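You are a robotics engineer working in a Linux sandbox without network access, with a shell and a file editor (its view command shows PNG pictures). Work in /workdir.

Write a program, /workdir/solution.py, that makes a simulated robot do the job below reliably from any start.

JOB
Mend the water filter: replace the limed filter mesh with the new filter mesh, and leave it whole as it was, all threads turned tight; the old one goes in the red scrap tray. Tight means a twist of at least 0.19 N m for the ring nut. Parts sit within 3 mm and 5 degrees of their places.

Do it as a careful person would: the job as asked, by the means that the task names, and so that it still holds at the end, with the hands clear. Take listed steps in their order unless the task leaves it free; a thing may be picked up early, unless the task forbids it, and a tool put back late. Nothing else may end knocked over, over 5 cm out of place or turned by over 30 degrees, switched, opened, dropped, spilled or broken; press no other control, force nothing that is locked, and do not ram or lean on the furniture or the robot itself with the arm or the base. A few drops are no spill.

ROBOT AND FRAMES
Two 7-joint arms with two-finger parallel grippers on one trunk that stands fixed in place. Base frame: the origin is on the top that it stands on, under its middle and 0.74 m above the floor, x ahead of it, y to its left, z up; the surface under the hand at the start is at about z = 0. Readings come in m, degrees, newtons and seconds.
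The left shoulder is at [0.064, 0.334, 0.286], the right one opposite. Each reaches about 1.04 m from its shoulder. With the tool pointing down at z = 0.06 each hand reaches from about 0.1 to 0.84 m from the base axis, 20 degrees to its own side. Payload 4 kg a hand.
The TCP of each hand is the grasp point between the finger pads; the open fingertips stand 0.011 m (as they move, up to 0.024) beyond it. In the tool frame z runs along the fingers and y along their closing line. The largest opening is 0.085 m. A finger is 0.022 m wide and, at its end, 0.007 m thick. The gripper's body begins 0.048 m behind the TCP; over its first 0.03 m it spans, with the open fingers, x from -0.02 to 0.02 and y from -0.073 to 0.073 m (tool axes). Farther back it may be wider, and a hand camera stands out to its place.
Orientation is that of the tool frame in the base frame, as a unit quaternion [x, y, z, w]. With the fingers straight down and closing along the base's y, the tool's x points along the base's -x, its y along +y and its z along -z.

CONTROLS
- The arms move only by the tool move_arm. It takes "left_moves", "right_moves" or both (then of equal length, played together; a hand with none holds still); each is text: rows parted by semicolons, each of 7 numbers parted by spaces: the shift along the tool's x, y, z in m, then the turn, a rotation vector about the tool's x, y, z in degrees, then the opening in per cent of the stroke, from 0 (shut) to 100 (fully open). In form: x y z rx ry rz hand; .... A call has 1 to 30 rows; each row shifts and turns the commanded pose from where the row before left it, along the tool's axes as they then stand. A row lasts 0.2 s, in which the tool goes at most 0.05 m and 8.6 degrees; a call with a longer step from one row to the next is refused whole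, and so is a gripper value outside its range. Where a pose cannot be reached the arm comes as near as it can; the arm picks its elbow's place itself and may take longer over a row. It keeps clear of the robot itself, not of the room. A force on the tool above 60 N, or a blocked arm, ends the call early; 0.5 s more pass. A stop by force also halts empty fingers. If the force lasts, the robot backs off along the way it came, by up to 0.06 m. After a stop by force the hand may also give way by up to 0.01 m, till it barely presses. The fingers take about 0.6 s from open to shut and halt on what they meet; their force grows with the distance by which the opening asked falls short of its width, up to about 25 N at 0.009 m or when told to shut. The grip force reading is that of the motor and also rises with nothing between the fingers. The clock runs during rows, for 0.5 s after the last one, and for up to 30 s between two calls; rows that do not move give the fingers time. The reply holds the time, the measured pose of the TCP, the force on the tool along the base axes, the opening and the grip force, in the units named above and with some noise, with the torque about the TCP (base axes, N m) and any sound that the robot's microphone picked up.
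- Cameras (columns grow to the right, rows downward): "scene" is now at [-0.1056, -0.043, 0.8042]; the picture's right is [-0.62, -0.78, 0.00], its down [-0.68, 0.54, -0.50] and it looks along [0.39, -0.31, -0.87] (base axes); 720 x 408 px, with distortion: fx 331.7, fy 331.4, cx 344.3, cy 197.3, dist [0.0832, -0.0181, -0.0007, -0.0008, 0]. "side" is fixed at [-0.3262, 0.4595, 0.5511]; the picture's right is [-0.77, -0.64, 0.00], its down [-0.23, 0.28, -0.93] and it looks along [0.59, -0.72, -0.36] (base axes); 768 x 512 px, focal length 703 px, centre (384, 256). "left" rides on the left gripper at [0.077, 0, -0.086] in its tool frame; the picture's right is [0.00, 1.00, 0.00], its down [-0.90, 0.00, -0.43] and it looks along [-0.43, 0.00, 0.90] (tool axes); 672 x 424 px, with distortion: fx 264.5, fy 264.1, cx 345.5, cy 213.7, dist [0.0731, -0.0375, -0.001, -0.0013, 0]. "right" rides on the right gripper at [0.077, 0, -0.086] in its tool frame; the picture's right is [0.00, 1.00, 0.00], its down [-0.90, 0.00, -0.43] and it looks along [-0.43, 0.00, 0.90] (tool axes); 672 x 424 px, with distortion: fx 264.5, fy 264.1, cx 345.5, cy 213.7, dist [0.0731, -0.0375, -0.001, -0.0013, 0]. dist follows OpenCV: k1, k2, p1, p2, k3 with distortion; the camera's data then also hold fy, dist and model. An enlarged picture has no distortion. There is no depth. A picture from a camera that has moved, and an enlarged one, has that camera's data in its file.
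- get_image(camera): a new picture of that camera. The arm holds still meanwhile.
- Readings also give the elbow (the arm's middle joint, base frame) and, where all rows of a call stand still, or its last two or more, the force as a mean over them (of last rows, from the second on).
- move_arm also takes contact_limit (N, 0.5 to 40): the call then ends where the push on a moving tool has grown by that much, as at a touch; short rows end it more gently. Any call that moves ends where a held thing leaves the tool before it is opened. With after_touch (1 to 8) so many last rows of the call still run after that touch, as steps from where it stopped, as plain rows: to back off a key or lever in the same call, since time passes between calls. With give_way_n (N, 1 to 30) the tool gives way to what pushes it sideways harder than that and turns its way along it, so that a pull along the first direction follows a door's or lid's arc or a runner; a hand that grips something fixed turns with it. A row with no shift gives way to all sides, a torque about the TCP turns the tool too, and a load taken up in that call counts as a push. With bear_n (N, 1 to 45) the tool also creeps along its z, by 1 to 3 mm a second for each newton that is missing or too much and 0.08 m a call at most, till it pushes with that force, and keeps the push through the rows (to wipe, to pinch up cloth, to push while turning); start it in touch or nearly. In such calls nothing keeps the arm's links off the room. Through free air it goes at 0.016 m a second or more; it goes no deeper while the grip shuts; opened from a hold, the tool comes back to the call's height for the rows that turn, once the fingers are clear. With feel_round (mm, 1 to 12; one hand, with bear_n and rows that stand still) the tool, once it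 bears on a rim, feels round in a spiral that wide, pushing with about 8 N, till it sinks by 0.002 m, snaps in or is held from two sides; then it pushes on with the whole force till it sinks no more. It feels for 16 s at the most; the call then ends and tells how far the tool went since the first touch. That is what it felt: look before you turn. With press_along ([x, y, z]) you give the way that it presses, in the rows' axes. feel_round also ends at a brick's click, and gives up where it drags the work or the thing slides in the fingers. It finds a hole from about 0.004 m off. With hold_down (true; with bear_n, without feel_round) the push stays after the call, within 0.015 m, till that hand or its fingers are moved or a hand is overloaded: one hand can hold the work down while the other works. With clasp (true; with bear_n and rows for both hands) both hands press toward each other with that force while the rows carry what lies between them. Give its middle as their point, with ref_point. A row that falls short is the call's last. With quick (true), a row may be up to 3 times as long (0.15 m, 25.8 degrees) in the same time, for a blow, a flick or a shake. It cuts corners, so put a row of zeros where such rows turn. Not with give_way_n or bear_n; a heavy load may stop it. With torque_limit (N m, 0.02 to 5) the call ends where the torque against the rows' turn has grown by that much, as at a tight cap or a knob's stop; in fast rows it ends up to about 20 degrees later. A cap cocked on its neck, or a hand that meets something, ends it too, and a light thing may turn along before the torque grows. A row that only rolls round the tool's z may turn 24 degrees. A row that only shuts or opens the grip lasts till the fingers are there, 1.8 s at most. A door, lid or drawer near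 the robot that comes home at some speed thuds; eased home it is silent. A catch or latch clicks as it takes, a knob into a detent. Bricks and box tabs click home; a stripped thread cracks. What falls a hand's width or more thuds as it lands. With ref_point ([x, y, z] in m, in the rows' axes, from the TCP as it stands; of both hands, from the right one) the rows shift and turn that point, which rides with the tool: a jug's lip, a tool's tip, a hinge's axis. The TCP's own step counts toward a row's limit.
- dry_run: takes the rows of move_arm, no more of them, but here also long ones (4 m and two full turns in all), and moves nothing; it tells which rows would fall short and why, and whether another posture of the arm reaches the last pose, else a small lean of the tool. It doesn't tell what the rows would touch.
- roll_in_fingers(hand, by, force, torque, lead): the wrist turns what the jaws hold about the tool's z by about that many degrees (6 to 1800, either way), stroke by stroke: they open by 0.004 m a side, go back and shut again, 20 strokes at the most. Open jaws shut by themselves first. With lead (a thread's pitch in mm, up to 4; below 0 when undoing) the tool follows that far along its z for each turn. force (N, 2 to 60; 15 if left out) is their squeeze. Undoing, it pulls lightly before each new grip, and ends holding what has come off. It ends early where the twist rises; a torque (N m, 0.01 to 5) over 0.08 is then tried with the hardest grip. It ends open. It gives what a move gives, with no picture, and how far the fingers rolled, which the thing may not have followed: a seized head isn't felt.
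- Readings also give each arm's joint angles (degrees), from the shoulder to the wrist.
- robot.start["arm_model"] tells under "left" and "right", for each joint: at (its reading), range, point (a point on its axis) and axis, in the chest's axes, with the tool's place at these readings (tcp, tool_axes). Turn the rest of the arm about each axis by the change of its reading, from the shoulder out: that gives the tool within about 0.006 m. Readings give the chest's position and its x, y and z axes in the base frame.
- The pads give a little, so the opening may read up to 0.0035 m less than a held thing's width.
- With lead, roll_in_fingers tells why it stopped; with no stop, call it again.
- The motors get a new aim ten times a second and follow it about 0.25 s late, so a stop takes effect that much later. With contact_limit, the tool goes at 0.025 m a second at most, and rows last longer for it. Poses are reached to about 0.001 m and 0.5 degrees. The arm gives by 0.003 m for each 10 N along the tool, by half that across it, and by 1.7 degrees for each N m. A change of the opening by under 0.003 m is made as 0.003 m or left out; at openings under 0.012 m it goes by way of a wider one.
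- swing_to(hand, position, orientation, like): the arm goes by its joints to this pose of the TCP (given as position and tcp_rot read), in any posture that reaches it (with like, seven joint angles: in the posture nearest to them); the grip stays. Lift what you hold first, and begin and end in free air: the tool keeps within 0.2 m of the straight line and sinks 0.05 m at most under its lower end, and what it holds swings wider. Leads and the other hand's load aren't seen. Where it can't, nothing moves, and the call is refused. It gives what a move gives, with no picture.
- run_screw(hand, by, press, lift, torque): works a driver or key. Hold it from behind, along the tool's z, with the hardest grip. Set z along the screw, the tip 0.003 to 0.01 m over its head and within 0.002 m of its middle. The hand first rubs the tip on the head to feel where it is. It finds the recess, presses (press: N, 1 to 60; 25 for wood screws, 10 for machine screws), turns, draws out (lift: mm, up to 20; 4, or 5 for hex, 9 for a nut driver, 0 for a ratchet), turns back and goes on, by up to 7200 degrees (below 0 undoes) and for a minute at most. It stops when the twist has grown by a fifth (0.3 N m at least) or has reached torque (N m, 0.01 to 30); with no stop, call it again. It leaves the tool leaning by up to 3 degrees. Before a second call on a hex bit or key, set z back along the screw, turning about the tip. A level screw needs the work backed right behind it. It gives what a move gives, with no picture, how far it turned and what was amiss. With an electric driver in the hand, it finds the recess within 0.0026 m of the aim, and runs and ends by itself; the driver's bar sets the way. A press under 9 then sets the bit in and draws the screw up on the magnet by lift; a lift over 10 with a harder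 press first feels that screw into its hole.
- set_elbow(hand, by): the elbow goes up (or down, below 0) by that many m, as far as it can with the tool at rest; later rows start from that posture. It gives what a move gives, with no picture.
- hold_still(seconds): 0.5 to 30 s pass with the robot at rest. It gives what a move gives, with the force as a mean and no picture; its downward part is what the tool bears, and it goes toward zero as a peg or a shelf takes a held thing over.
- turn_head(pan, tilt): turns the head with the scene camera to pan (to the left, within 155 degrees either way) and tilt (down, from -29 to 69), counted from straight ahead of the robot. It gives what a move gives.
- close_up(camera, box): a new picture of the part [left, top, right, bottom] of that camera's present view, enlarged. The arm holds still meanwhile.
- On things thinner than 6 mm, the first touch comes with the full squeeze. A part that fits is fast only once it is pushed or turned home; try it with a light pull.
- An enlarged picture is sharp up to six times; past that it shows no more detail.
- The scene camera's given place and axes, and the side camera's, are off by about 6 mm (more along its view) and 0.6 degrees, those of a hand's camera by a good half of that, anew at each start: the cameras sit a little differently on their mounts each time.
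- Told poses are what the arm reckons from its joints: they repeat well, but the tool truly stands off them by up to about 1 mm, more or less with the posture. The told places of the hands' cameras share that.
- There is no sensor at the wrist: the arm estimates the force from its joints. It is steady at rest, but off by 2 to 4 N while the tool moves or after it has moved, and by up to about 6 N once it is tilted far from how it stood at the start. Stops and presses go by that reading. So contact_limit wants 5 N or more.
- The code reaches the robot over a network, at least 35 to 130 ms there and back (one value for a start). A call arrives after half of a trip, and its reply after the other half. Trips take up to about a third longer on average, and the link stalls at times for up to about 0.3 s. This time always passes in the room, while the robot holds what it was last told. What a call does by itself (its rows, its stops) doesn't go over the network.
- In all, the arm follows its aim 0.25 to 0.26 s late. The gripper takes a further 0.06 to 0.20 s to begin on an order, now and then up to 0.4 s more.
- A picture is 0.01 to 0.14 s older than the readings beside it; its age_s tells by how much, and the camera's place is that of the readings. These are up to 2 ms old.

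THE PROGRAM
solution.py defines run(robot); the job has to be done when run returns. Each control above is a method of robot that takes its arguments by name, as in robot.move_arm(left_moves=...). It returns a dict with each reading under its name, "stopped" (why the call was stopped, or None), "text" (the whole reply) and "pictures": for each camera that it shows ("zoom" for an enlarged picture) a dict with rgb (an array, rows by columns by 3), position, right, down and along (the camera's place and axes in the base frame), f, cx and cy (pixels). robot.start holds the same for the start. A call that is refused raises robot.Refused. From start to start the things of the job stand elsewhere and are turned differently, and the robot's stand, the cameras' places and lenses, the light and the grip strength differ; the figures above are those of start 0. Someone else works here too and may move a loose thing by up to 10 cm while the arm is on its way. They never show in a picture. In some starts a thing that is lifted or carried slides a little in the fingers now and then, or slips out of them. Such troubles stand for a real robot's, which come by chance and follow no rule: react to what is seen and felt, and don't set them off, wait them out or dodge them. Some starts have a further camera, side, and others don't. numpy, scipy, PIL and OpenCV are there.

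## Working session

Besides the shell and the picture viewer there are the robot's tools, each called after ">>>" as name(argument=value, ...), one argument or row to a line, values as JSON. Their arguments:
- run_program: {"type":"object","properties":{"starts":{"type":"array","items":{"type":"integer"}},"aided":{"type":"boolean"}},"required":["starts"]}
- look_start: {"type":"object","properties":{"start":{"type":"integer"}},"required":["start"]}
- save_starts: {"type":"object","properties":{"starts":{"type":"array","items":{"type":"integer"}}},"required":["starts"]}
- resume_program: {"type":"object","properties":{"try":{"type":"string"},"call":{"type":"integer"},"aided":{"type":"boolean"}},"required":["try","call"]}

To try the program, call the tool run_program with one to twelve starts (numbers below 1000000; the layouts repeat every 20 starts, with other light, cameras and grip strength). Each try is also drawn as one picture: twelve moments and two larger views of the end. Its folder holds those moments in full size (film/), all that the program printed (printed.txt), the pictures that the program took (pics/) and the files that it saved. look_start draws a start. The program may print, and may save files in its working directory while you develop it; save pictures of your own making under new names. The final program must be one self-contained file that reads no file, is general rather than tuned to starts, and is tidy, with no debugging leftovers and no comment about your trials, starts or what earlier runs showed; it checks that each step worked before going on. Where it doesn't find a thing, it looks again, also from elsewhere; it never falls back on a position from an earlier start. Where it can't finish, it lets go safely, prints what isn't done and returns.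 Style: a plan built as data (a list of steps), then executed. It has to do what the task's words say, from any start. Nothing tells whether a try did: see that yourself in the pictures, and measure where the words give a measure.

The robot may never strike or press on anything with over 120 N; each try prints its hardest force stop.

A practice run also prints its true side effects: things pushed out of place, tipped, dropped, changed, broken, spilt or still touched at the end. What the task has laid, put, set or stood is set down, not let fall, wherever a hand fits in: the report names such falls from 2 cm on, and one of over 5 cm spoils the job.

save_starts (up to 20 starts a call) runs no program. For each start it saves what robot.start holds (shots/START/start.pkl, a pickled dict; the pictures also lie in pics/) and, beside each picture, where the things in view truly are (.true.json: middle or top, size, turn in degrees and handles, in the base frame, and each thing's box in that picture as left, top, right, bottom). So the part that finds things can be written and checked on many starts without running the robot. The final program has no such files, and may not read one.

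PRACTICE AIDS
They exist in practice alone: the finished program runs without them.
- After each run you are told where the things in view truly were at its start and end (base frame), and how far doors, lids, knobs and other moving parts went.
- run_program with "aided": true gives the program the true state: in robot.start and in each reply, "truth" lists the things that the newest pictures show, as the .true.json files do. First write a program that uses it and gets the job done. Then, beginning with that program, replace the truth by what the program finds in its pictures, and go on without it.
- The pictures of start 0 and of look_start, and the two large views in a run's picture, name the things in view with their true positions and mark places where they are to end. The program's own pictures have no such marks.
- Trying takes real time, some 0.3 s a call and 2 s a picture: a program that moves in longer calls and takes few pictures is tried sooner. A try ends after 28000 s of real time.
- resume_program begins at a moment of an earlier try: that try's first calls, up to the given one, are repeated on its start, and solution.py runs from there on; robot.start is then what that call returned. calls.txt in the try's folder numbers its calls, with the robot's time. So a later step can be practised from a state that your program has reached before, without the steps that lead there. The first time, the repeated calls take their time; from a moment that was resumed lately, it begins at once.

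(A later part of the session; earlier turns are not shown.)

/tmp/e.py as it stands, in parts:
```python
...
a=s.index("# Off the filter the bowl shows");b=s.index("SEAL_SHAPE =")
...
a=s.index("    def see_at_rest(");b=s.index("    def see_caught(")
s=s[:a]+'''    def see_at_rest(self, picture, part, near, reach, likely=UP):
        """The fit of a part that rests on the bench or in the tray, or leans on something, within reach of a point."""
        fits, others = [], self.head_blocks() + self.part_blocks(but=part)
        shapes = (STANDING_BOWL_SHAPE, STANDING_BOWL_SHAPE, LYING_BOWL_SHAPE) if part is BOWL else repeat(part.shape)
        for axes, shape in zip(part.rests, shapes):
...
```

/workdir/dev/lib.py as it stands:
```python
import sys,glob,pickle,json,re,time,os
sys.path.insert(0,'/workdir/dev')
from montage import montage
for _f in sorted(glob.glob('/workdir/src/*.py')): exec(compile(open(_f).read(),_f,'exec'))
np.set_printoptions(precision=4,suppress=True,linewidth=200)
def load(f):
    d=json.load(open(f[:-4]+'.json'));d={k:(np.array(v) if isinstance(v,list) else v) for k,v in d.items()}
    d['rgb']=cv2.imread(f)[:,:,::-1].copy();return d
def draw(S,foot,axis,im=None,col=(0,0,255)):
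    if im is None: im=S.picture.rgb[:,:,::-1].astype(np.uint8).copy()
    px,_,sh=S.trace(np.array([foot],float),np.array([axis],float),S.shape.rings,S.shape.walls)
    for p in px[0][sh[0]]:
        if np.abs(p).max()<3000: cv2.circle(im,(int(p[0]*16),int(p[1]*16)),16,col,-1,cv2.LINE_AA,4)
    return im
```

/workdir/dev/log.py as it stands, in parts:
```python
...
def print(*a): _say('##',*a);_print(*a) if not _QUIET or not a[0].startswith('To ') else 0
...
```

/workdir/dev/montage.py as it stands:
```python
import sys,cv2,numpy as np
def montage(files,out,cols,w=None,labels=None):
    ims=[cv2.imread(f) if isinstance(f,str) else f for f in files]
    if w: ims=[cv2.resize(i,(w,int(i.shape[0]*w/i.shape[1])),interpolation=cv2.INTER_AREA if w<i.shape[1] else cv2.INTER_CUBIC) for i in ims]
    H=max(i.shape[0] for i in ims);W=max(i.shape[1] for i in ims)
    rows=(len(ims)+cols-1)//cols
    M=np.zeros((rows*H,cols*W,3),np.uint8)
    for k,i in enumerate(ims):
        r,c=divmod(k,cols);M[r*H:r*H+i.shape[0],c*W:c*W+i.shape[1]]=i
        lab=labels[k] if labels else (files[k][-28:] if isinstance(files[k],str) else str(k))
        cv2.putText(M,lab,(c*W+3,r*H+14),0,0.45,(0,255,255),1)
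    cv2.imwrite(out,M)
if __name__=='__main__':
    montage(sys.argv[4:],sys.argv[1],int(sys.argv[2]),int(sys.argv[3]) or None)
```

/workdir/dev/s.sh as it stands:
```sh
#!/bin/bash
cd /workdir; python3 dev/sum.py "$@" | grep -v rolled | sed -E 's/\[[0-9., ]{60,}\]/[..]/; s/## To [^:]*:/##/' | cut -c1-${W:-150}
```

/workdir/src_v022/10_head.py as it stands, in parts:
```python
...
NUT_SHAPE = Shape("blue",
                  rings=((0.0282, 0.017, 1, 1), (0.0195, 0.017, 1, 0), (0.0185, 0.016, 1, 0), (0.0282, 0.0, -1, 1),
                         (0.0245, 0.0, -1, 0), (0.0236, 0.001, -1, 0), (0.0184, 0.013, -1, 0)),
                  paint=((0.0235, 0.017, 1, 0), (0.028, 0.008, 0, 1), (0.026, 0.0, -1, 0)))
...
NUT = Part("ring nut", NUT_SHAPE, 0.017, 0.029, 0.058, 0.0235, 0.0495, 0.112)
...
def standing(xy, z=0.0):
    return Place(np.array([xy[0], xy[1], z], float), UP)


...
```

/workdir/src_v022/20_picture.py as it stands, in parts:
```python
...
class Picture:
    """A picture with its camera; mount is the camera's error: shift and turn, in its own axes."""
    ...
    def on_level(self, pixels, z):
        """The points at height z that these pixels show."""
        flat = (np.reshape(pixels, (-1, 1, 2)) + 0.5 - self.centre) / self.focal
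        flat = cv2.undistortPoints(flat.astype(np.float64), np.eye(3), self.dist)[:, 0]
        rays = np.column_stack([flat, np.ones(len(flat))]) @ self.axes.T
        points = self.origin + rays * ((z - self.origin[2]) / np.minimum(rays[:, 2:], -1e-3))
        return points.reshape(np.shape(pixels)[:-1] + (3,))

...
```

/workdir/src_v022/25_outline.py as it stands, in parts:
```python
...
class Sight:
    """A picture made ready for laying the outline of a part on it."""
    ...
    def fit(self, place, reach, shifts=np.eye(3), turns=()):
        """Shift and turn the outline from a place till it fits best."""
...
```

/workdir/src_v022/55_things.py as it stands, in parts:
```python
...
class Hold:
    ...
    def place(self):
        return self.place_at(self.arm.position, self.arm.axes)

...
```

>>> run_program(
  starts=[40,41,42,43,44,45,46,47,48,49,50,51],
  aided=true,
)

```text
start 40: the program ran to its end; ended at 446 s after 174 calls; force stops 0; side effects: none; picture: runs/022_start40/film.png
truly, at the start (base frame, m): new filter mesh middle [0.35, -0.174, 0.027], turned -91.0 degrees; filter bowl middle [0.215, -0.2, 0.079], turned -90.0 degrees; ring nut middle [0.215, -0.2, 0.052], turned -90.0 degrees; limed filter mesh middle [0.215, -0.2, 0.07], turned -90.0 degrees; red scrap tray top [0.23, -0.39, 0.004], turned -90.0 degrees; leaflet middle [0.501, 0.066, 0.133], turned -84.0 degrees; scrap tray middle [0.23, -0.39, 0.018], turned -90.0 degrees
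truly, at the end (base frame, m): new filter mesh middle [0.215, -0.2, 0.07], turned -45.0 degrees; filter bowl middle [0.215, -0.2, 0.079], turned -90.0 degrees; ring nut middle [0.215, -0.2, 0.052], turned 152.0 degrees; limed filter mesh middle [0.23, -0.394, 0.031], turned -90.0 degrees; red scrap tray top [0.23, -0.39, 0.004], turned -90.0 degrees; leaflet middle [0.501, 0.066, 0.133], turned -84.0 degrees; scrap tray middle [0.23, -0.39, 0.018], turned -90.0 degrees; filter head middle [0.215, -0.2, 0.032], turned -90.0 degrees; parts bin middle [0.665, 0.44, 0.035], turned -91.0 degrees; flange nut middle [0.666, 0.463, 0.009], turned -93.0 degrees
The filter is mended.

start 41: the program ran to its end; ended at 934 s after 490 calls; force stops 0; side effects: none; picture: runs/022_start41/film.png
truly, at the start (base frame, m): new filter mesh middle [0.243, 0.177, 0.027], turned -146.0 degrees; filter bowl middle [0.215, -0.1, 0.079], turned -90.0 degrees; ring nut middle [0.215, -0.1, 0.052], turned -90.0 degrees; limed filter mesh middle [0.215, -0.1, 0.07], turned -90.0 degrees; red scrap tray top [0.23, -0.29, 0.004], turned -90.0 degrees; scrap tray middle [0.23, -0.29, 0.018], turned -90.0 degrees; leaflet middle [0.576, 0.14, 0.133], turned -107.0 degrees; filter head middle [0.215, -0.1, 0.032], turned -90.0 degrees
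truly, at the end (base frame, m): new filter mesh middle [0.215, -0.101, 0.07], turned -63.0 degrees; filter bowl middle [0.359, -0.169, 0.033], turned -78.0 degrees; ring nut middle [0.29, 0.06, 0.009], turned 177.0 degrees; limed filter mesh middle [0.222, -0.291, 0.031], turned -45.0 degrees; red scrap tray top [0.23, -0.29, 0.004], turned -90.0 degrees; leaflet middle [0.576, 0.14, 0.133], turned -107.0 degrees; scrap tray middle [0.23, -0.29, 0.018], turned -90.0 degrees
Stopped: it went wrong too often. Not done: fit the new mesh; fit the bowl; put the ring nut on; tighten the ring nut; draw the hands clear.

start 42: the program ran to its end; ended at 492 s after 192 calls; force stops 0; side effects: none; picture: runs/022_start42/film.png
truly, at the start (base frame, m): new filter mesh middle [0.292, 0.05, 0.027], turned -5.0 degrees; filter bowl middle [0.215, -0.2, 0.079], turned -90.0 degrees; ring nut middle [0.215, -0.2, 0.052], turned -90.0 degrees; limed filter mesh middle [0.215, -0.2, 0.07], turned -90.0 degrees; red scrap tray top [0.23, -0.39, 0.004], turned -90.0 degrees; leaflet middle [0.598, 0.04, 0.133], turned -95.0 degrees; scrap tray middle [0.23, -0.39, 0.018], turned -90.0 degrees; filter head middle [0.215, -0.2, 0.032], turned -90.0 degrees
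truly, at the end (base frame, m): new filter mesh middle [0.215, -0.2, 0.07], turned -33.0 degrees; filter bowl middle [0.215, -0.2, 0.079], turned -74.0 degrees; ring nut middle [0.215, -0.2, 0.052], turned 151.0 degrees; limed filter mesh middle [0.233, -0.394, 0.031], turned -90.0 degrees; red scrap tray top [0.23, -0.39, 0.004], turned -90.0 degrees; scrap tray middle [0.23, -0.39, 0.018], turned -90.0 degrees; filter head middle [0.215, -0.2, 0.032], turned -90.0 degrees; leaflet middle [0.598, 0.04, 0.133], turned -95.0 degrees; parts bin middle [0.665, 0.44, 0.035], turned -91.0 degrees
The filter is mended.

start 43: the program ran to its end; ended at 466 s after 181 calls; force stops 0; side effects: none; picture: runs/022_start43/film.png
truly, at the start (base frame, m): new filter mesh middle [0.304, 0.323, 0.027], turned -108.0 degrees; filter bowl middle [0.215, -0.15, 0.079], turned -90.0 degrees; ring nut middle [0.215, -0.15, 0.052], turned -90.0 degrees; limed filter mesh middle [0.215, -0.15, 0.07], turned -90.0 degrees; red scrap tray top [0.23, -0.34, 0.004], turned -90.0 degrees; leaflet middle [0.626, 0.132, 0.133], turned -94.0 degrees; scrap tray middle [0.23, -0.34, 0.018], turned -90.0 degrees
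truly, at the end (base frame, m): new filter mesh middle [0.215, -0.15, 0.07], turned -179.0 degrees; filter bowl middle [0.215, -0.15, 0.079], turned -90.0 degrees; ring nut middle [0.215, -0.15, 0.052], turned 150.0 degrees; limed filter mesh middle [0.228, -0.343, 0.031], turned -44.0 degrees; red scrap tray top [0.23, -0.34, 0.004], turned -90.0 degrees; leaflet middle [0.626, 0.132, 0.133], turned -94.0 degrees; scrap tray middle [0.23, -0.34, 0.018], turned -90.0 degrees; filter head middle [0.215, -0.15, 0.032], turned -90.0 degrees; flange nut middle [0.616, 0.514, 0.009], turned -87.0 degrees
The filter is mended.

start 44: the program ran to its end; ended at 458 s after 171 calls; force stops 0; side effects: none; picture: runs/022_start44/film.png
truly, at the start (base frame, m): new filter mesh middle [0.095, -0.095, 0.027], turned -156.0 degrees; filter bowl middle [0.165, -0.2, 0.079], turned -90.0 degrees; ring nut middle [0.165, -0.2, 0.052], turned -90.0 degrees; limed filter mesh middle [0.165, -0.2, 0.07], turned -90.0 degrees; red scrap tray top [0.18, -0.39, 0.004], turned -90.0 degrees; leaflet middle [0.51, 0.026, 0.133], turned -101.0 degrees; scrap tray middle [0.18, -0.39, 0.018], turned -90.0 degrees; filter head middle [0.165, -0.2, 0.032], turned -90.0 degrees
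truly, at the end (base frame, m): new filter mesh middle [0.165, -0.2, 0.07], turned -25.0 degrees; filter bowl middle [0.165, -0.2, 0.079], turned -87.0 degrees; ring nut middle [0.165, -0.2, 0.052], turned 106.0 degrees; limed filter mesh middle [0.183, -0.394, 0.031], turned -149.0 degrees; red scrap tray top [0.18, -0.39, 0.004], turned -90.0 degrees; flange nut middle [0.565, 0.417, 0.009], turned -93.0 degrees; flange nut middle [0.565, 0.465, 0.009], turned -87.0 degrees; parts bin middle [0.615, 0.44, 0.035], turned -91.0 degrees; leaflet middle [0.51, 0.026, 0.133], turned -101.0 degrees; flange nut middle [0.615, 0.464, 0.009], turned -93.0 degrees; scrap tray middle [0.18, -0.39, 0.018], turned -90.0 degrees; filter head middle [0.165, -0.2, 0.032], turned -89.0 degrees; hex bolt middle [0.568, 0.549, 0.01], turned -83.0 degrees
The filter is mended.

start 45: the program ran to its end; ended at 628 s after 262 calls; force stops 0; side effects: none; picture: runs/022_start45/film.png
truly, at the start (base frame, m): new filter mesh middle [0.195, 0.149, 0.027], turned 26.0 degrees; filter bowl middle [0.215, -0.1, 0.079], turned -90.0 degrees; ring nut middle [0.215, -0.1, 0.052], turned -90.0 degrees; limed filter mesh middle [0.215, -0.1, 0.07], turned -90.0 degrees; red scrap tray top [0.23, -0.29, 0.004], turned -90.0 degrees; leaflet middle [0.47, 0.112, 0.133], turned -86.0 degrees; filter head middle [0.215, -0.1, 0.032], turned -90.0 degrees
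truly, at the end (base frame, m): new filter mesh middle [0.215, -0.1, 0.07], turned 115.0 degrees; filter bowl middle [0.215, -0.1, 0.079], turned -106.0 degrees; ring nut middle [0.215, -0.1, 0.052], turned 43.0 degrees; limed filter mesh middle [0.222, -0.285, 0.031], turned -45.0 degrees; red scrap tray top [0.23, -0.29, 0.004], turned -90.0 degrees; leaflet middle [0.47, 0.112, 0.133], turned -86.0 degrees; scrap tray middle [0.23, -0.29, 0.018], turned -90.0 degrees
The filter is mended.

start 46: the program ran to its end; ended at 445 s after 174 calls; force stops 0; side effects: none; picture: runs/022_start46/film.png
truly, at the start (base frame, m): new filter mesh middle [0.272, 0.135, 0.027], turned -127.0 degrees; filter bowl middle [0.215, -0.25, 0.079], turned -90.0 degrees; ring nut middle [0.215, -0.25, 0.052], turned -90.0 degrees; limed filter mesh middle [0.215, -0.25, 0.07], turned -90.0 degrees; red scrap tray top [0.23, -0.44, 0.004], turned -90.0 degrees; leaflet middle [0.559, 0.091, 0.133], turned -102.0 degrees; scrap tray middle [0.23, -0.44, 0.018], turned -90.0 degrees; filter head middle [0.215, -0.25, 0.032], turned -90.0 degrees
truly, at the end (base frame, m): new filter mesh middle [0.215, -0.25, 0.07], turned -159.0 degrees; filter bowl middle [0.215, -0.25, 0.079], turned -92.0 degrees; ring nut middle [0.215, -0.25, 0.052], turned 151.0 degrees; limed filter mesh middle [0.232, -0.438, 0.031], turned -90.0 degrees; red scrap tray top [0.23, -0.44, 0.004], turned -90.0 degrees; leaflet middle [0.559, 0.091, 0.133], turned -102.0 degrees; filter head middle [0.215, -0.25, 0.032], turned -90.0 degrees; flange nut middle [0.615, 0.367, 0.009], turned -93.0 degrees; flange nut middle [0.616, 0.414, 0.009], turned -87.0 degrees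; scrap tray middle [0.23, -0.44, 0.018], turned -90.0 degrees; parts bin middle [0.665, 0.39, 0.035], turned -91.0 degrees; flange nut middle [0.666, 0.413, 0.009], turned -93.0 degrees; hex bolt middle [0.619, 0.499, 0.01], turned -83.0 degrees
The filter is mended.

start 47: the program ran to its end; ended at 482 s after 201 calls; force stops 0; side effects: none; picture: runs/022_start47/film.png
truly, at the start (base frame, m): new filter mesh middle [0.111, -0.073, 0.027], turned -113.0 degrees; filter bowl middle [0.215, -0.15, 0.079], turned -90.0 degrees; ring nut middle [0.215, -0.15, 0.052], turned -90.0 degrees; limed filter mesh middle [0.215, -0.15, 0.07], turned -90.0 degrees; red scrap tray top [0.23, -0.34, 0.004], turned -90.0 degrees; leaflet middle [0.647, 0.124, 0.133], turned -81.0 degrees; scrap tray middle [0.23, -0.34, 0.018], turned -90.0 degrees; filter head middle [0.215, -0.15, 0.032], turned -90.0 degrees
truly, at the end (base frame, m): new filter mesh middle [0.215, -0.15, 0.07], turned -110.0 degrees; filter bowl middle [0.215, -0.15, 0.079], turned -89.0 degrees; ring nut middle [0.215, -0.15, 0.052], turned 132.0 degrees; limed filter mesh middle [0.226, -0.336, 0.031], turned -45.0 degrees; red scrap tray top [0.23, -0.34, 0.004], turned -90.0 degrees; scrap tray middle [0.23, -0.34, 0.018], turned -90.0 degrees; leaflet middle [0.647, 0.124, 0.133], turned -81.0 degrees; filter head middle [0.215, -0.15, 0.032], turned -90.0 degrees
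The filter is mended.

start 48: the program ran to its end; ended at 441 s after 168 calls; force stops 0; side effects: none; picture: runs/022_start48/film.png
truly, at the start (base frame, m): new filter mesh middle [0.056, 0.108, 0.027], turned 95.0 degrees; filter bowl middle [0.165, -0.1, 0.079], turned -90.0 degrees; ring nut middle [0.165, -0.1, 0.052], turned -90.0 degrees; limed filter mesh middle [0.165, -0.1, 0.07], turned -90.0 degrees; red scrap tray top [0.18, -0.29, 0.004], turned -90.0 degrees; leaflet middle [0.477, 0.083, 0.133], turned -72.0 degrees; scrap tray middle [0.18, -0.29, 0.018], turned -90.0 degrees
truly, at the end (base frame, m): new filter mesh middle [0.165, -0.1, 0.07], turned 80.0 degrees; filter bowl middle [0.165, -0.1, 0.079], turned -89.0 degrees; ring nut middle [0.165, -0.1, 0.052], turned 151.0 degrees; limed filter mesh middle [0.176, -0.286, 0.031], turned -45.0 degrees; red scrap tray top [0.18, -0.29, 0.004], turned -90.0 degrees; leaflet middle [0.477, 0.083, 0.133], turned -72.0 degrees; scrap tray middle [0.18, -0.29, 0.018], turned -90.0 degrees; parts bin middle [0.615, 0.54, 0.035], turned -91.0 degrees; flange nut middle [0.565, 0.565, 0.009], turned -87.0 degrees
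The filter is mended.

start 49: the program ran to its end; ended at 460 s after 187 calls; force stops 0; side effects: none; picture: runs/022_start49/film.png
truly, at the start (base frame, m): new filter mesh middle [0.262, 0.029, 0.027], turned 56.0 degrees; filter bowl middle [0.215, -0.2, 0.079], turned -90.0 degrees; ring nut middle [0.215, -0.2, 0.052], turned -90.0 degrees; limed filter mesh middle [0.215, -0.2, 0.07], turned -90.0 degrees; red scrap tray top [0.23, -0.39, 0.004], turned -90.0 degrees; leaflet middle [0.637, 0.1, 0.133], turned -104.0 degrees; scrap tray middle [0.23, -0.39, 0.018], turned -90.0 degrees
truly, at the end (base frame, m): new filter mesh middle [0.215, -0.2, 0.07], turned 41.0 degrees; filter bowl middle [0.215, -0.2, 0.079], turned -74.0 degrees; ring nut middle [0.215, -0.2, 0.052], turned 151.0 degrees; limed filter mesh middle [0.23, -0.387, 0.031], turned -90.0 degrees; red scrap tray top [0.23, -0.39, 0.004], turned -90.0 degrees; scrap tray middle [0.23, -0.39, 0.018], turned -90.0 degrees; filter head middle [0.215, -0.2, 0.032], turned -89.0 degrees; leaflet middle [0.637, 0.1, 0.133], turned -104.0 degrees; parts bin middle [0.665, 0.44, 0.035], turned -91.0 degrees
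The filter is mended.

start 50: the program ran to its end; ended at 250 s after 97 calls; force stops 0; side effects: none; picture: runs/022_start50/film.png
truly, at the start (base frame, m): new filter mesh middle [0.881, 0.177, 0.027], turned -64.0 degrees; filter bowl middle [0.35, 0.085, 0.079], turned -180.0 degrees; ring nut middle [0.35, 0.085, 0.052], turned -180.0 degrees; limed filter mesh middle [0.35, 0.085, 0.07], turned -180.0 degrees; red scrap tray top [0.16, 0.07, 0.004], turned -180.0 degrees; leaflet middle [0.595, -0.253, 0.133], turned -164.0 degrees; filter head middle [0.35, 0.085, 0.032], turned -180.0 degrees; scrap tray middle [0.16, 0.07, 0.018], turned -180.0 degrees
truly, at the end (base frame, m): new filter mesh middle [0.881, 0.177, 0.027], turned -64.0 degrees; filter bowl middle [0.31, -0.071, 0.033], turned 170.0 degrees; ring nut middle [0.48, -0.03, 0.009], turned 35.0 degrees; limed filter mesh middle [0.16, 0.069, 0.031], turned -164.0 degrees; red scrap tray top [0.16, 0.07, 0.004], turned -180.0 degrees; leaflet middle [0.595, -0.253, 0.133], turned -164.0 degrees; filter head middle [0.35, 0.085, 0.032], turned -180.0 degrees
Stopped: no hand can get to the new filter mesh. Not done: fit the new mesh; fit the bowl; put the ring nut on; tighten the ring nut; draw the hands clear.

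start 51: the program ran to its end; ended at 454 s after 175 calls; force stops 0; side effects: none; picture: runs/022_start51/film.png
truly, at the start (base frame, m): new filter mesh middle [0.151, 0.099, 0.027], turned -46.0 degrees; filter bowl middle [0.215, -0.2, 0.079], turned -90.0 degrees; ring nut middle [0.215, -0.2, 0.052], turned -90.0 degrees; limed filter mesh middle [0.215, -0.2, 0.07], turned -90.0 degrees; red scrap tray top [0.23, -0.39, 0.004], turned -90.0 degrees; leaflet middle [0.598, -0.012, 0.133], turned -105.0 degrees; scrap tray middle [0.23, -0.39, 0.018], turned -90.0 degrees; filter head middle [0.215, -0.2, 0.032], turned -90.0 degrees
truly, at the end (base frame, m): new filter mesh middle [0.215, -0.2, 0.07], turned -44.0 degrees; filter bowl middle [0.215, -0.2, 0.079], turned -89.0 degrees; ring nut middle [0.215, -0.2, 0.052], turned 151.0 degrees; limed filter mesh middle [0.23, -0.391, 0.031], turned -81.0 degrees; red scrap tray top [0.23, -0.39, 0.004], turned -90.0 degrees; scrap tray middle [0.23, -0.39, 0.018], turned -90.0 degrees; flange nut middle [0.615, 0.417, 0.009], turned -93.0 degrees; filter head middle [0.215, -0.2, 0.032], turned -90.0 degrees; flange nut middle [0.615, 0.465, 0.009], turned -87.0 degrees; parts bin middle [0.665, 0.44, 0.035], turned -91.0 degrees
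The filter is mended.
```

```bash
cd /workdir; dev/s.sh runs/022_start{40,42,43,44,45,46,47,48,49,50,51} | grep -v -e calib -e untangle; dev/s.sh runs/022_start41 | head -40
```

```text
===== runs/022_start40
 39 140 ref ring nut [ 0.5 -0.3 0.5] l tilt -0 lean -0 w 58.0 err [-0.1 0.1 0.3] tilt 0/0 [0.44, 0.44]
 97 245 ## the new mesh is not quite where it was thought to be
 175 446 ## The is mended.
===== runs/022_start42
 100 257 look l new mesh [292. 50. -0.] shift [-19.8 4.6 -0. ] err [ 0.2 0.4 -0. ] tilt 0/0 [0.88, 0.36] cpu 3
 100 257 ## the new mesh is not quite where it was thought to be
 131 313 CHANGES [[310, -265], [226, -144], [314, -216]]
 135 323 SEARCH bowl [ 305. -261. 33.] err [1.1 0.5 0. ] tilt 0/0 [0.66, 0.48, 0.22] cpu 5
 135 323 FAILED look_at [0.66, 0.48, 0.22] [([0.304, -0.262, 0.033], 0)]
 135 323 ## the bowl was not where it should be
 193 492 ## The is mended.
===== runs/022_start43
 101 258 ## the new mesh is not quite where it was thought to be
 182 466 ## The is mended.
===== runs/022_start44
 172 458 ## The is mended.
===== runs/022_start45
 65 191 hand bowl [ 0.2 0. 48.2] slid [-0.1 0. 2.8] lean -0.4 err [-0. 0.1 -0.5] tilt 0/0 [0.58, 0.58]
 71 200 look l bowl [ 62. -175. 0.] shift [ -7.8 -15.7 0.6] err [-0. -0.5 0. ] tilt 0/0 [0.64, 0.41, 0.16] cpu 4
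 112 278 felt [-0.0001, 0.0002, -0.0094]']
 132 309 hand bowl [ 0.8 0. 45.6] slid [ 0.6 0. -0.1] lean -0.1 err [ 0.3 -0.8 -0.3] tilt 0/1 [0.44, 0.44]
 152 345 ## the fingers did not get the ring nut
 160 356 CHANGES [[145, 40], [211, -163], [160, -333]]
 163 362 SEARCH ring nut [141. 31. 29.] err [-0.4 -0.1 0. ] tilt 90/90 [0.21, 0.18, 0.74] cpu 5
 163 362 FAILED look_at [0.21, 0.18, 0.74] [([0.141, 0.031, 0.029], 90)]
 163 362 ## the ring nut was not where it should be
 173 389 stop move_arm stopped in row 9 (left hand): the held thing left the tool; the commanded pose is now the measured one
 180 399 CHANGES [[239, 55], [160, -333], [211, -163], [206, -352]]
 183 405 SEARCH ring nut [226. 52. 29.] err [ 0.7 -0.9 0. ] tilt 90/90 [0.19, 0.15, 0.69] cpu 5
 183 405 ## the ring nut slipped out of the fingers
 263 628 ## The is mended.
===== runs/022_start46
 46 157 hand ring nut [-1. 0. 17.2] slid [-0.2 0. -6.3] lean -0.3 err [ 0.4 0.4 -1. ] tilt 0/0 [0.72, 0.72]
 67 194 hand bowl [-0.2 0. 47.2] slid [0. 0. 0.5] lean -0.0 err [ 0.7 -0.4 -0.5] tilt 0/0 [0.39, 0.39]
 127 299 ref bowl [-0.9 -0.4 1.5] l tilt 0 lean 0 w 35.9 err [ 0.6 -0.5 -0. ] tilt 0/0 [0.43, 0.43]
 131 306 hand bowl [-0.5 0. 47.2] slid [-0.3 0. 1.1] lean 0.8 err [-0.1 -0.3 0.1] tilt 1/1 [0.44, 0.44]
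 175 445 ## The is mended.
===== runs/022_start47
 150 332 ## the fingers did not get the ring nut
 159 344 CHANGES [[410, 24]]
 162 349 SEARCH ring nut [413. 13. 8.] err [-1.8 0.5 -0.5] tilt 0/0 [0.77, 0.37, 0.24] cpu 5
 162 349 FAILED look_at [0.77, 0.37, 0.24] [([0.415, 0.013, 0.009], 0)]
 162 349 ## the ring nut was not where it should be
 202 482 ## The is mended.
===== runs/022_start48
 45 157 hand ring nut [-0.4 0. 26.1] slid [-0.1 0. 2.5] lean -0.1 err [-0. 0.5 0. ] tilt 0/0 [0.75, 0.75]
 169 441 ## The is mended.
===== runs/022_start49
 88 231 ## the scrap tray is not quite where it was thought to be
 104 254 look l new mesh [262. 30. 0.] shift [-2.5 15.4 0. ] err [-0.2 0.7 0. ] tilt 0/0 [0.85, 0.37] cpu 3
 104 254 ## the new mesh is not quite where it was thought to be
 188 460 ## The is mended.
===== runs/022_start50
 27 51 look r ring nut [350. 85. 43.] shift [-0. 0.1 0.4] err [ 0.1 0. -0.1] tilt 0/0 [0.44] cpu 0
 98 250 ## Stopped: no hand can get to the new mesh. Not done: fit the new mesh; fit the bowl; put the ring nut on; tighten the ring nut; draw the han
===== runs/022_start51
 176 454 ## The is mended.
===== runs/022_start41
 4 11 joints untangle right [40. 7. 46. 91. -5. 84. 7.] [ 6. 6. 7. 90. -1. 84. 1.] 2.8 s
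 24 50 calib left 5 [-0.6 0.4 5.4] [ 0.3 -0.1 -0. ] [ 215.6 -100.2 60. ] misfit 1.50
 28 53 look l ring nut [ 216. -103. 51.] shift [ 0.4 -2.3 7.7] err [ 1. -2.5 7.2] tilt 0/0 [0.46] cpu 0
 53 175 look l bowl [ 216. -102. 53.] shift [ 0.2 -2.1 7.1] err [ 0.8 -2.4 7.1] tilt 0/0 [0.56] cpu 0
 60 185 ref bowl [ 0.4 0.1 -0.3] l tilt 0 lean 0 w 35.9 err [ 0. -2.3 7.1] tilt 0/0 [0.58, 0.58]
 64 192 hand bowl [ 0.3 0. 46. ] slid [-0.2 0. -0.1] lean 0.2 err [ 1. -1.3 7.5] tilt 0/1 [0.6, 0.6]
 75 210 look l limed mesh [ 216. -103. 50.] shift [-0. -2.5 7.3] err [ 0.6 -2.7 7.3] tilt 0/0 [0.74] cpu 0
 82 220 ref limed mesh [-1.3 -0.1 1.1] l tilt 0 lean 0 w 24.7 err [ 0.1 -2.6 7.3] tilt 0/0 [0.67, 0.67]
 87 227 hand limed mesh [-0.2 0. 45.1] slid [0.8 0. 0.8] lean -1.3 err [ 2.2 -1.9 6.8] tilt 2/0 [0.69, 0.69]
 114 282 felt [-0.0005, 0.0007, -0.0097]']
 118 285 look l new mesh [ 215. -102. 51.] shift [ 0.5 -1.6 7.7] err [-0.2 -0.5 7.8] tilt 0/0 [0.76] cpu 0
 118 285 ## the new mesh does not sit right
 122 288 look l new mesh [ 215. -103. 50.] shift [ 0.3 -1.4 -0.9] err [ 0.1 -1.9 6.9] tilt 0/0 [0.77] cpu 0
 129 299 ref new mesh [-1. 0.3 0.9] l tilt 0 lean 0 w 24.7 err [ 0.8 -2. 6.9] tilt 0/0 [0.76, 0.76]
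 133 304 hand new mesh [ 0.4 0. 45. ] slid [0.7 0. 0.3] lean -1.0 err [-0. -2.7 6.3] tilt 1/0 [0.7, 0.7]
 138 329 felt [-0.0011, -0.0016, 0.0001]']
 140 329 hand new mesh [ 2. 0. 44.5] slid [ 1.7 0. -0.5] lean -3.4 err [ 0.4 -2.7 7.1] tilt 2/1 [0.75, 0.75]
 144 338 hand new mesh [ 0.7 0. 45.1] slid [-1.4 0. 0.6] lean -2.3 err [ 1.9 -0.7 6.6] tilt 1/2 [0.78, 0.78]
 152 349 ## the new mesh did not go home
 174 386 look l new mesh [ 215. -103. 50.] shift [ 1.2 -1.6 6.6] err [ 1.1 -2.6 6.9] tilt 0/0 [0.79] cpu 0
 174 386 ## the new mesh does not sit right
 178 390 look l new mesh [ 215. -103. 50.] shift [-0.3 0.1 -0.2] err [ 0.8 -2.5 6.8] tilt 0/0 [0.77] cpu 0
 185 400 ref new mesh [-0.9 0.1 0.7] l tilt 0 lean 0 w 24.7 err [ 0.5 -2.6 6.8] tilt 0/0 [0.78, 0.78]
 189 405 hand new mesh [ 0.5 0. 45.2] slid [1.1 0. 0.3] lean -1.3 err [ 0.7 -2.2 5.9] tilt 1/0 [0.74, 0.74]
 194 430 felt [-0.002, -0.0019, 0.0004]']
 196 430 hand new mesh [ 1.6 0. 44.7] slid [ 1.1 0. -0.5] lean -3.2 err [ 0.8 -3.1 6.4] tilt 2/2 [0.76, 0.76]
 200 438 hand new mesh [ 0.2 0. 45.3] slid [-1.5 0. 0.6] lean -1.9 err [ 2. -1.1 6. ] tilt 2/2 [0.77, 0.77]
 208 450 ## the new mesh did not go home
 225 482 look l new mesh [ 215. -103. 50.] shift [ 1.5 -2.3 6.1] err [ 1.1 -2.5 6.8] tilt 0/0 [0.76] cpu 0
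 225 482 ## the new mesh does not sit right
 229 485 look l new mesh [ 215. -103. 50.] shift [-0.2 -0.1 0.1] err [ 0.8 -2.7 7. ] tilt 0/0 [0.76] cpu 0
 235 494 ref new mesh [-1. 0. 0.7] l tilt 0 lean -0 w 24.7 err [ 0.3 -2.5 7. ] tilt 0/0 [0.77, 0.77]
 239 500 hand new mesh [ 1. 0. 45.3] slid [1.2 0. 0.2] lean -1.4 err [ 0.3 -2.3 6.6] tilt 1/0 [0.74, 0.74]
 244 518 felt [-0.0007, 0.0003, -0.0001]']
 246 518 hand new mesh [ 1.7 0. 45.2] slid [ 0.7 0. -0.1] lean -2.8 err [ 0.9 -2.7 6.7] tilt 2/0 [0.76, 0.76]
 250 527 hand new mesh [ 0.5 0. 45.6] slid [-1.2 0. 0.5] lean -1.7 err [ 1.3 -1.7 6. ] tilt 1/2 [0.77, 0.77]
 258 538 ## the new mesh did not go home
 277 574 look l new mesh [ 216. -102. 50.] shift [ 0.8 -2.6 6.5] err [ 0.9 -2.3 6.9] tilt 0/0 [0.76] cpu 1
 277 574 ## the new mesh does not sit right
```

```bash
cd /workdir && awk '$1>=136 && $1<=176' runs/022_start45/log.txt | cut -c1-200; sed -n 140,152p runs/022_start45/calls.txt | tr '\n' ';'; echo; awk '$1>=136 && $1<=156' runs/022_start47/log.txt | cut -c1-200; sed -n 138,152p runs/022_start47/calls.txt | tr '\n' ';'; echo; grep calib runs/022_start41/log.txt;  awk '$1>=62 && $1<=72' runs/022_start45/log.txt | cut -c1-200
python3 - <<'EOF'
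import pickle
L=pickle.load(open('/workdir/runs/022_start50/log.pkl','rb'));print(L[-1]['bench'][2])
EOF
```

```text
 139   321   seal [0. 0.] [0.24]
 139   321 look l filter bowl [ 215. -101.   46.] shift [ 0.1  0.5 -0.3] err [ 0.2 -0.3  0. ] tilt 0/0 [0.54] cpu 0
 139   321 == put the ring nut on
 143   326 look l ring nut [250.  59.   0.] shift [0.  0.1 0. ] err [-0.3 -1.  -0.5] tilt 0/0 [0.72, 0.37, 0.26] cpu 5
 147   339 touch z 0.0276
 148   340 touch z 0.0271
 152   345 ## To put the ring nut on: the fingers did not get the ring nut; going on from there.
 160   356 CHANGES [[145, 40], [211, -163], [160, -333]]
 163   362 SEARCH ring nut [141.  31.  29.] err [-0.4 -0.1  0. ] tilt 90/90 [0.21, 0.18, 0.74] cpu 5
 163   362 FAILED look_at [0.21, 0.18, 0.74] [([0.141, 0.031, 0.029], 90)]
 163   362 ## To put the ring nut on: the ring nut was not where it should be; going on from there.
 167   371 look l ring nut [137.  38.  29.] shift [ 0.3  0.1 -0. ] err [-0.1 -0.  -0. ] tilt 90/90 [0.21, 0.2, 0.69] cpu 4
 171   382 ref  ring nut [-0.1  0.3  0.8] l tilt 0 lean 90 w 58.0 err [0.3 0.2 0. ] tilt 90/90 [0.67, 0.67]
 173   389 stop move_arm stopped in row 9 (left hand): the held thing left the tool; the commanded pose is now the measured one
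140 324.5 s move_arm;141 325.7 s move_arm;142 325.8 s close_up;143 331.5 s move_arm;144 332.5 s move_arm;145 333.5 s move_arm;146 334.5 s move_arm;147 338.8 s move_arm;148 340.0 s move_arm;149 341.6 s move_arm;150 343.0 s move_arm;151 344.8 s move_arm;152 344.9 s dry_run;
 136   309 touch z 0.0917
 140   312   seal [0. 0.] [0.2]
 140   312 look l filter bowl [ 213. -149.   46.] shift [-0.6 -0.   0. ] err [-1.   1.2  0. ] tilt 0/0 [0.53] cpu 0
 140   312 == put the ring nut on
 144   317 look l ring nut [360. -69.  -0.] shift [-0.1 -0.3 -0. ] err [-1.8 -0.  -0.5] tilt 0/0 [0.77, 0.35, 0.21] cpu 4
 150   332 ## To put the ring nut on: the fingers did not get the ring nut; going on from there.
138 312.0 s move_arm;139 312.0 s close_up;140 312.4 s dry_run;141 315.5 s move_arm;142 316.8 s move_arm;143 316.9 s close_up;144 322.2 s move_arm;145 323.1 s move_arm;146 327.5 s move_arm;147 329.0 s move_arm;148 330.4 s move_arm;149 332.1 s move_arm;150 332.1 s dry_run;151 334.1 s move_arm;152 335.4 s move_arm;
  24    50 calib left 5 [-0.6  0.4  5.4] [ 0.3 -0.1 -0. ] [ 215.6 -100.2   60. ] misfit 1.50 [0.63, 0.31, 0.51, 0.48, 0.34] [0.215, -0.1, 0.052]
  65   191 hand filter bowl [ 0.2  0.  48.2] slid [-0.1  0.   2.8] lean -0.4 err [-0.   0.1 -0.5] tilt 0/0 [0.58, 0.58]
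  67   197 touch z 0.0476
  71   200 look l filter bowl [  62. -175.    0.] shift [ -7.8 -15.7   0.6] err [-0.  -0.5  0. ] tilt 0/0 [0.64, 0.41, 0.16] cpu 4
  71   200 == put the limed mesh in the scrap tray
{'new filter mesh': (array([0.90983839, 0.18300255, 0.        ]), array([0., 0., 1.])), 'ring nut': (array([ 0.48013319, -0.02965674,  0.        ]), array([0., 0., 1.])), 'filter bowl': (array([ 3.10509517e-01, -7.04740639e-02, -1.73472348e-18]), array([0., 0., 1.])), 'limed filter mesh': (array([0.16006207, 0.06877418, 0.004     ]), array([0., 0., 1.]))}
```

```bash
cd /workdir && cat > dev/t26.py <<'EOF'
exec(open('dev/lib.py').read())
ims=[];labs=[]
L=[e for e in pickle.load(open('runs/'+sys.argv[1]+'/log.pkl','rb')) if e['cam']!='scene'][:5]
for k,e in enumerate(L):
    P=Picture(e['pic']);S=Sight(P,NUT_SHAPE);near=e['bench'][2][NUT.name][0]
    f=S.on_level(NUT,near,.012 if k else .05)
    t={t['name']:t for t in e['truth']}[NUT.name]
    g=max([S.fit(standing(t['centre'],.043+dz),.002) for dz in(-.008,-.004,0,.004,.008)],key=lambda f:f.match)
    print(e['n'],near,f.match,f.place.foot,g.match,g.place.foot)
    ims.append(draw(S,f.place.foot,f.place.axis));labs.append('%.2f'%f.match)
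montage(ims,'view/a.png',3,labels=labs)
EOF
python3 dev/t26.py 022_start41; grep -h calib runs/02[12]*/log.txt | sed 's/.*misfit//' | cut -c1-42
```

```text
10 [ 0.2007 -0.104   0.043 ] 0.6288401990995642 [ 0.2154 -0.1041  0.0549] 0.6292865352727058 [ 0.2154 -0.1041  0.0549]
13 [ 0.215  -0.1005  0.043 ] 0.3141916612277476 [ 0.2157 -0.1006  0.0437] 0.3914581414602211 [ 0.2192 -0.0997  0.057 ]
16 [ 0.2154 -0.1007  0.043 ] 0.5141442055881706 [ 0.2185 -0.1029  0.056 ] 0.5141340915557409 [ 0.2185 -0.1029  0.056 ]
20 [ 0.2146 -0.101   0.043 ] 0.47627969838727374 [ 0.2112 -0.1008  0.0557] 0.47650333485718077 [ 0.2112 -0.1008  0.0557]
23 [ 0.2166 -0.099   0.043 ] 0.3355894542498565 [ 0.2147 -0.1015  0.0443] 0.4529071194623967 [ 0.2157 -0.1047  0.0564]
 0.41 [0.65, 0.45, 0.52, 0.5, 0.48] [0.215
 0.34 [0.61, 0.42, 0.52, 0.46, 0.47] [0.16
 0.56 [0.64, 0.44, 0.53, 0.51, 0.46] [0.21
 0.38 [0.57, 0.45, 0.52, 0.5, 0.46] [0.215
 0.37 [0.64, 0.41, 0.53, 0.49, 0.51] [0.16
 0.34 [0.61, 0.42, 0.52, 0.49, 0.46] [0.21
 0.30 [0.62, 0.44, 0.53, 0.44, 0.46] [0.21
 1.50 [0.63, 0.31, 0.51, 0.48, 0.34] [0.21
 0.47 [0.64, 0.46, 0.55, 0.49, 0.49] [0.21
 0.48 [0.66, 0.47, 0.54, 0.49, 0.48] [0.21
 0.38 [0.56, 0.4, 0.54, 0.4, 0.47] [0.165,
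 0.41 [0.62, 0.44, 0.49, 0.46, 0.42] [0.21
 0.44 [0.61, 0.43, 0.5, 0.42, 0.42] [0.215
 0.37 [0.69, 0.42, 0.53, 0.47, 0.48] [0.21
 0.41 [0.68, 0.49, 0.54, 0.51, 0.51] [0.16
 0.43 [0.55, 0.43, 0.54, 0.5, 0.47] [0.215
 0.66 [0.58, 0.43, 0.49, 0.4, 0.43] [0.35,
 0.48 [0.61, 0.46, 0.5, 0.43, 0.43] [0.215
```

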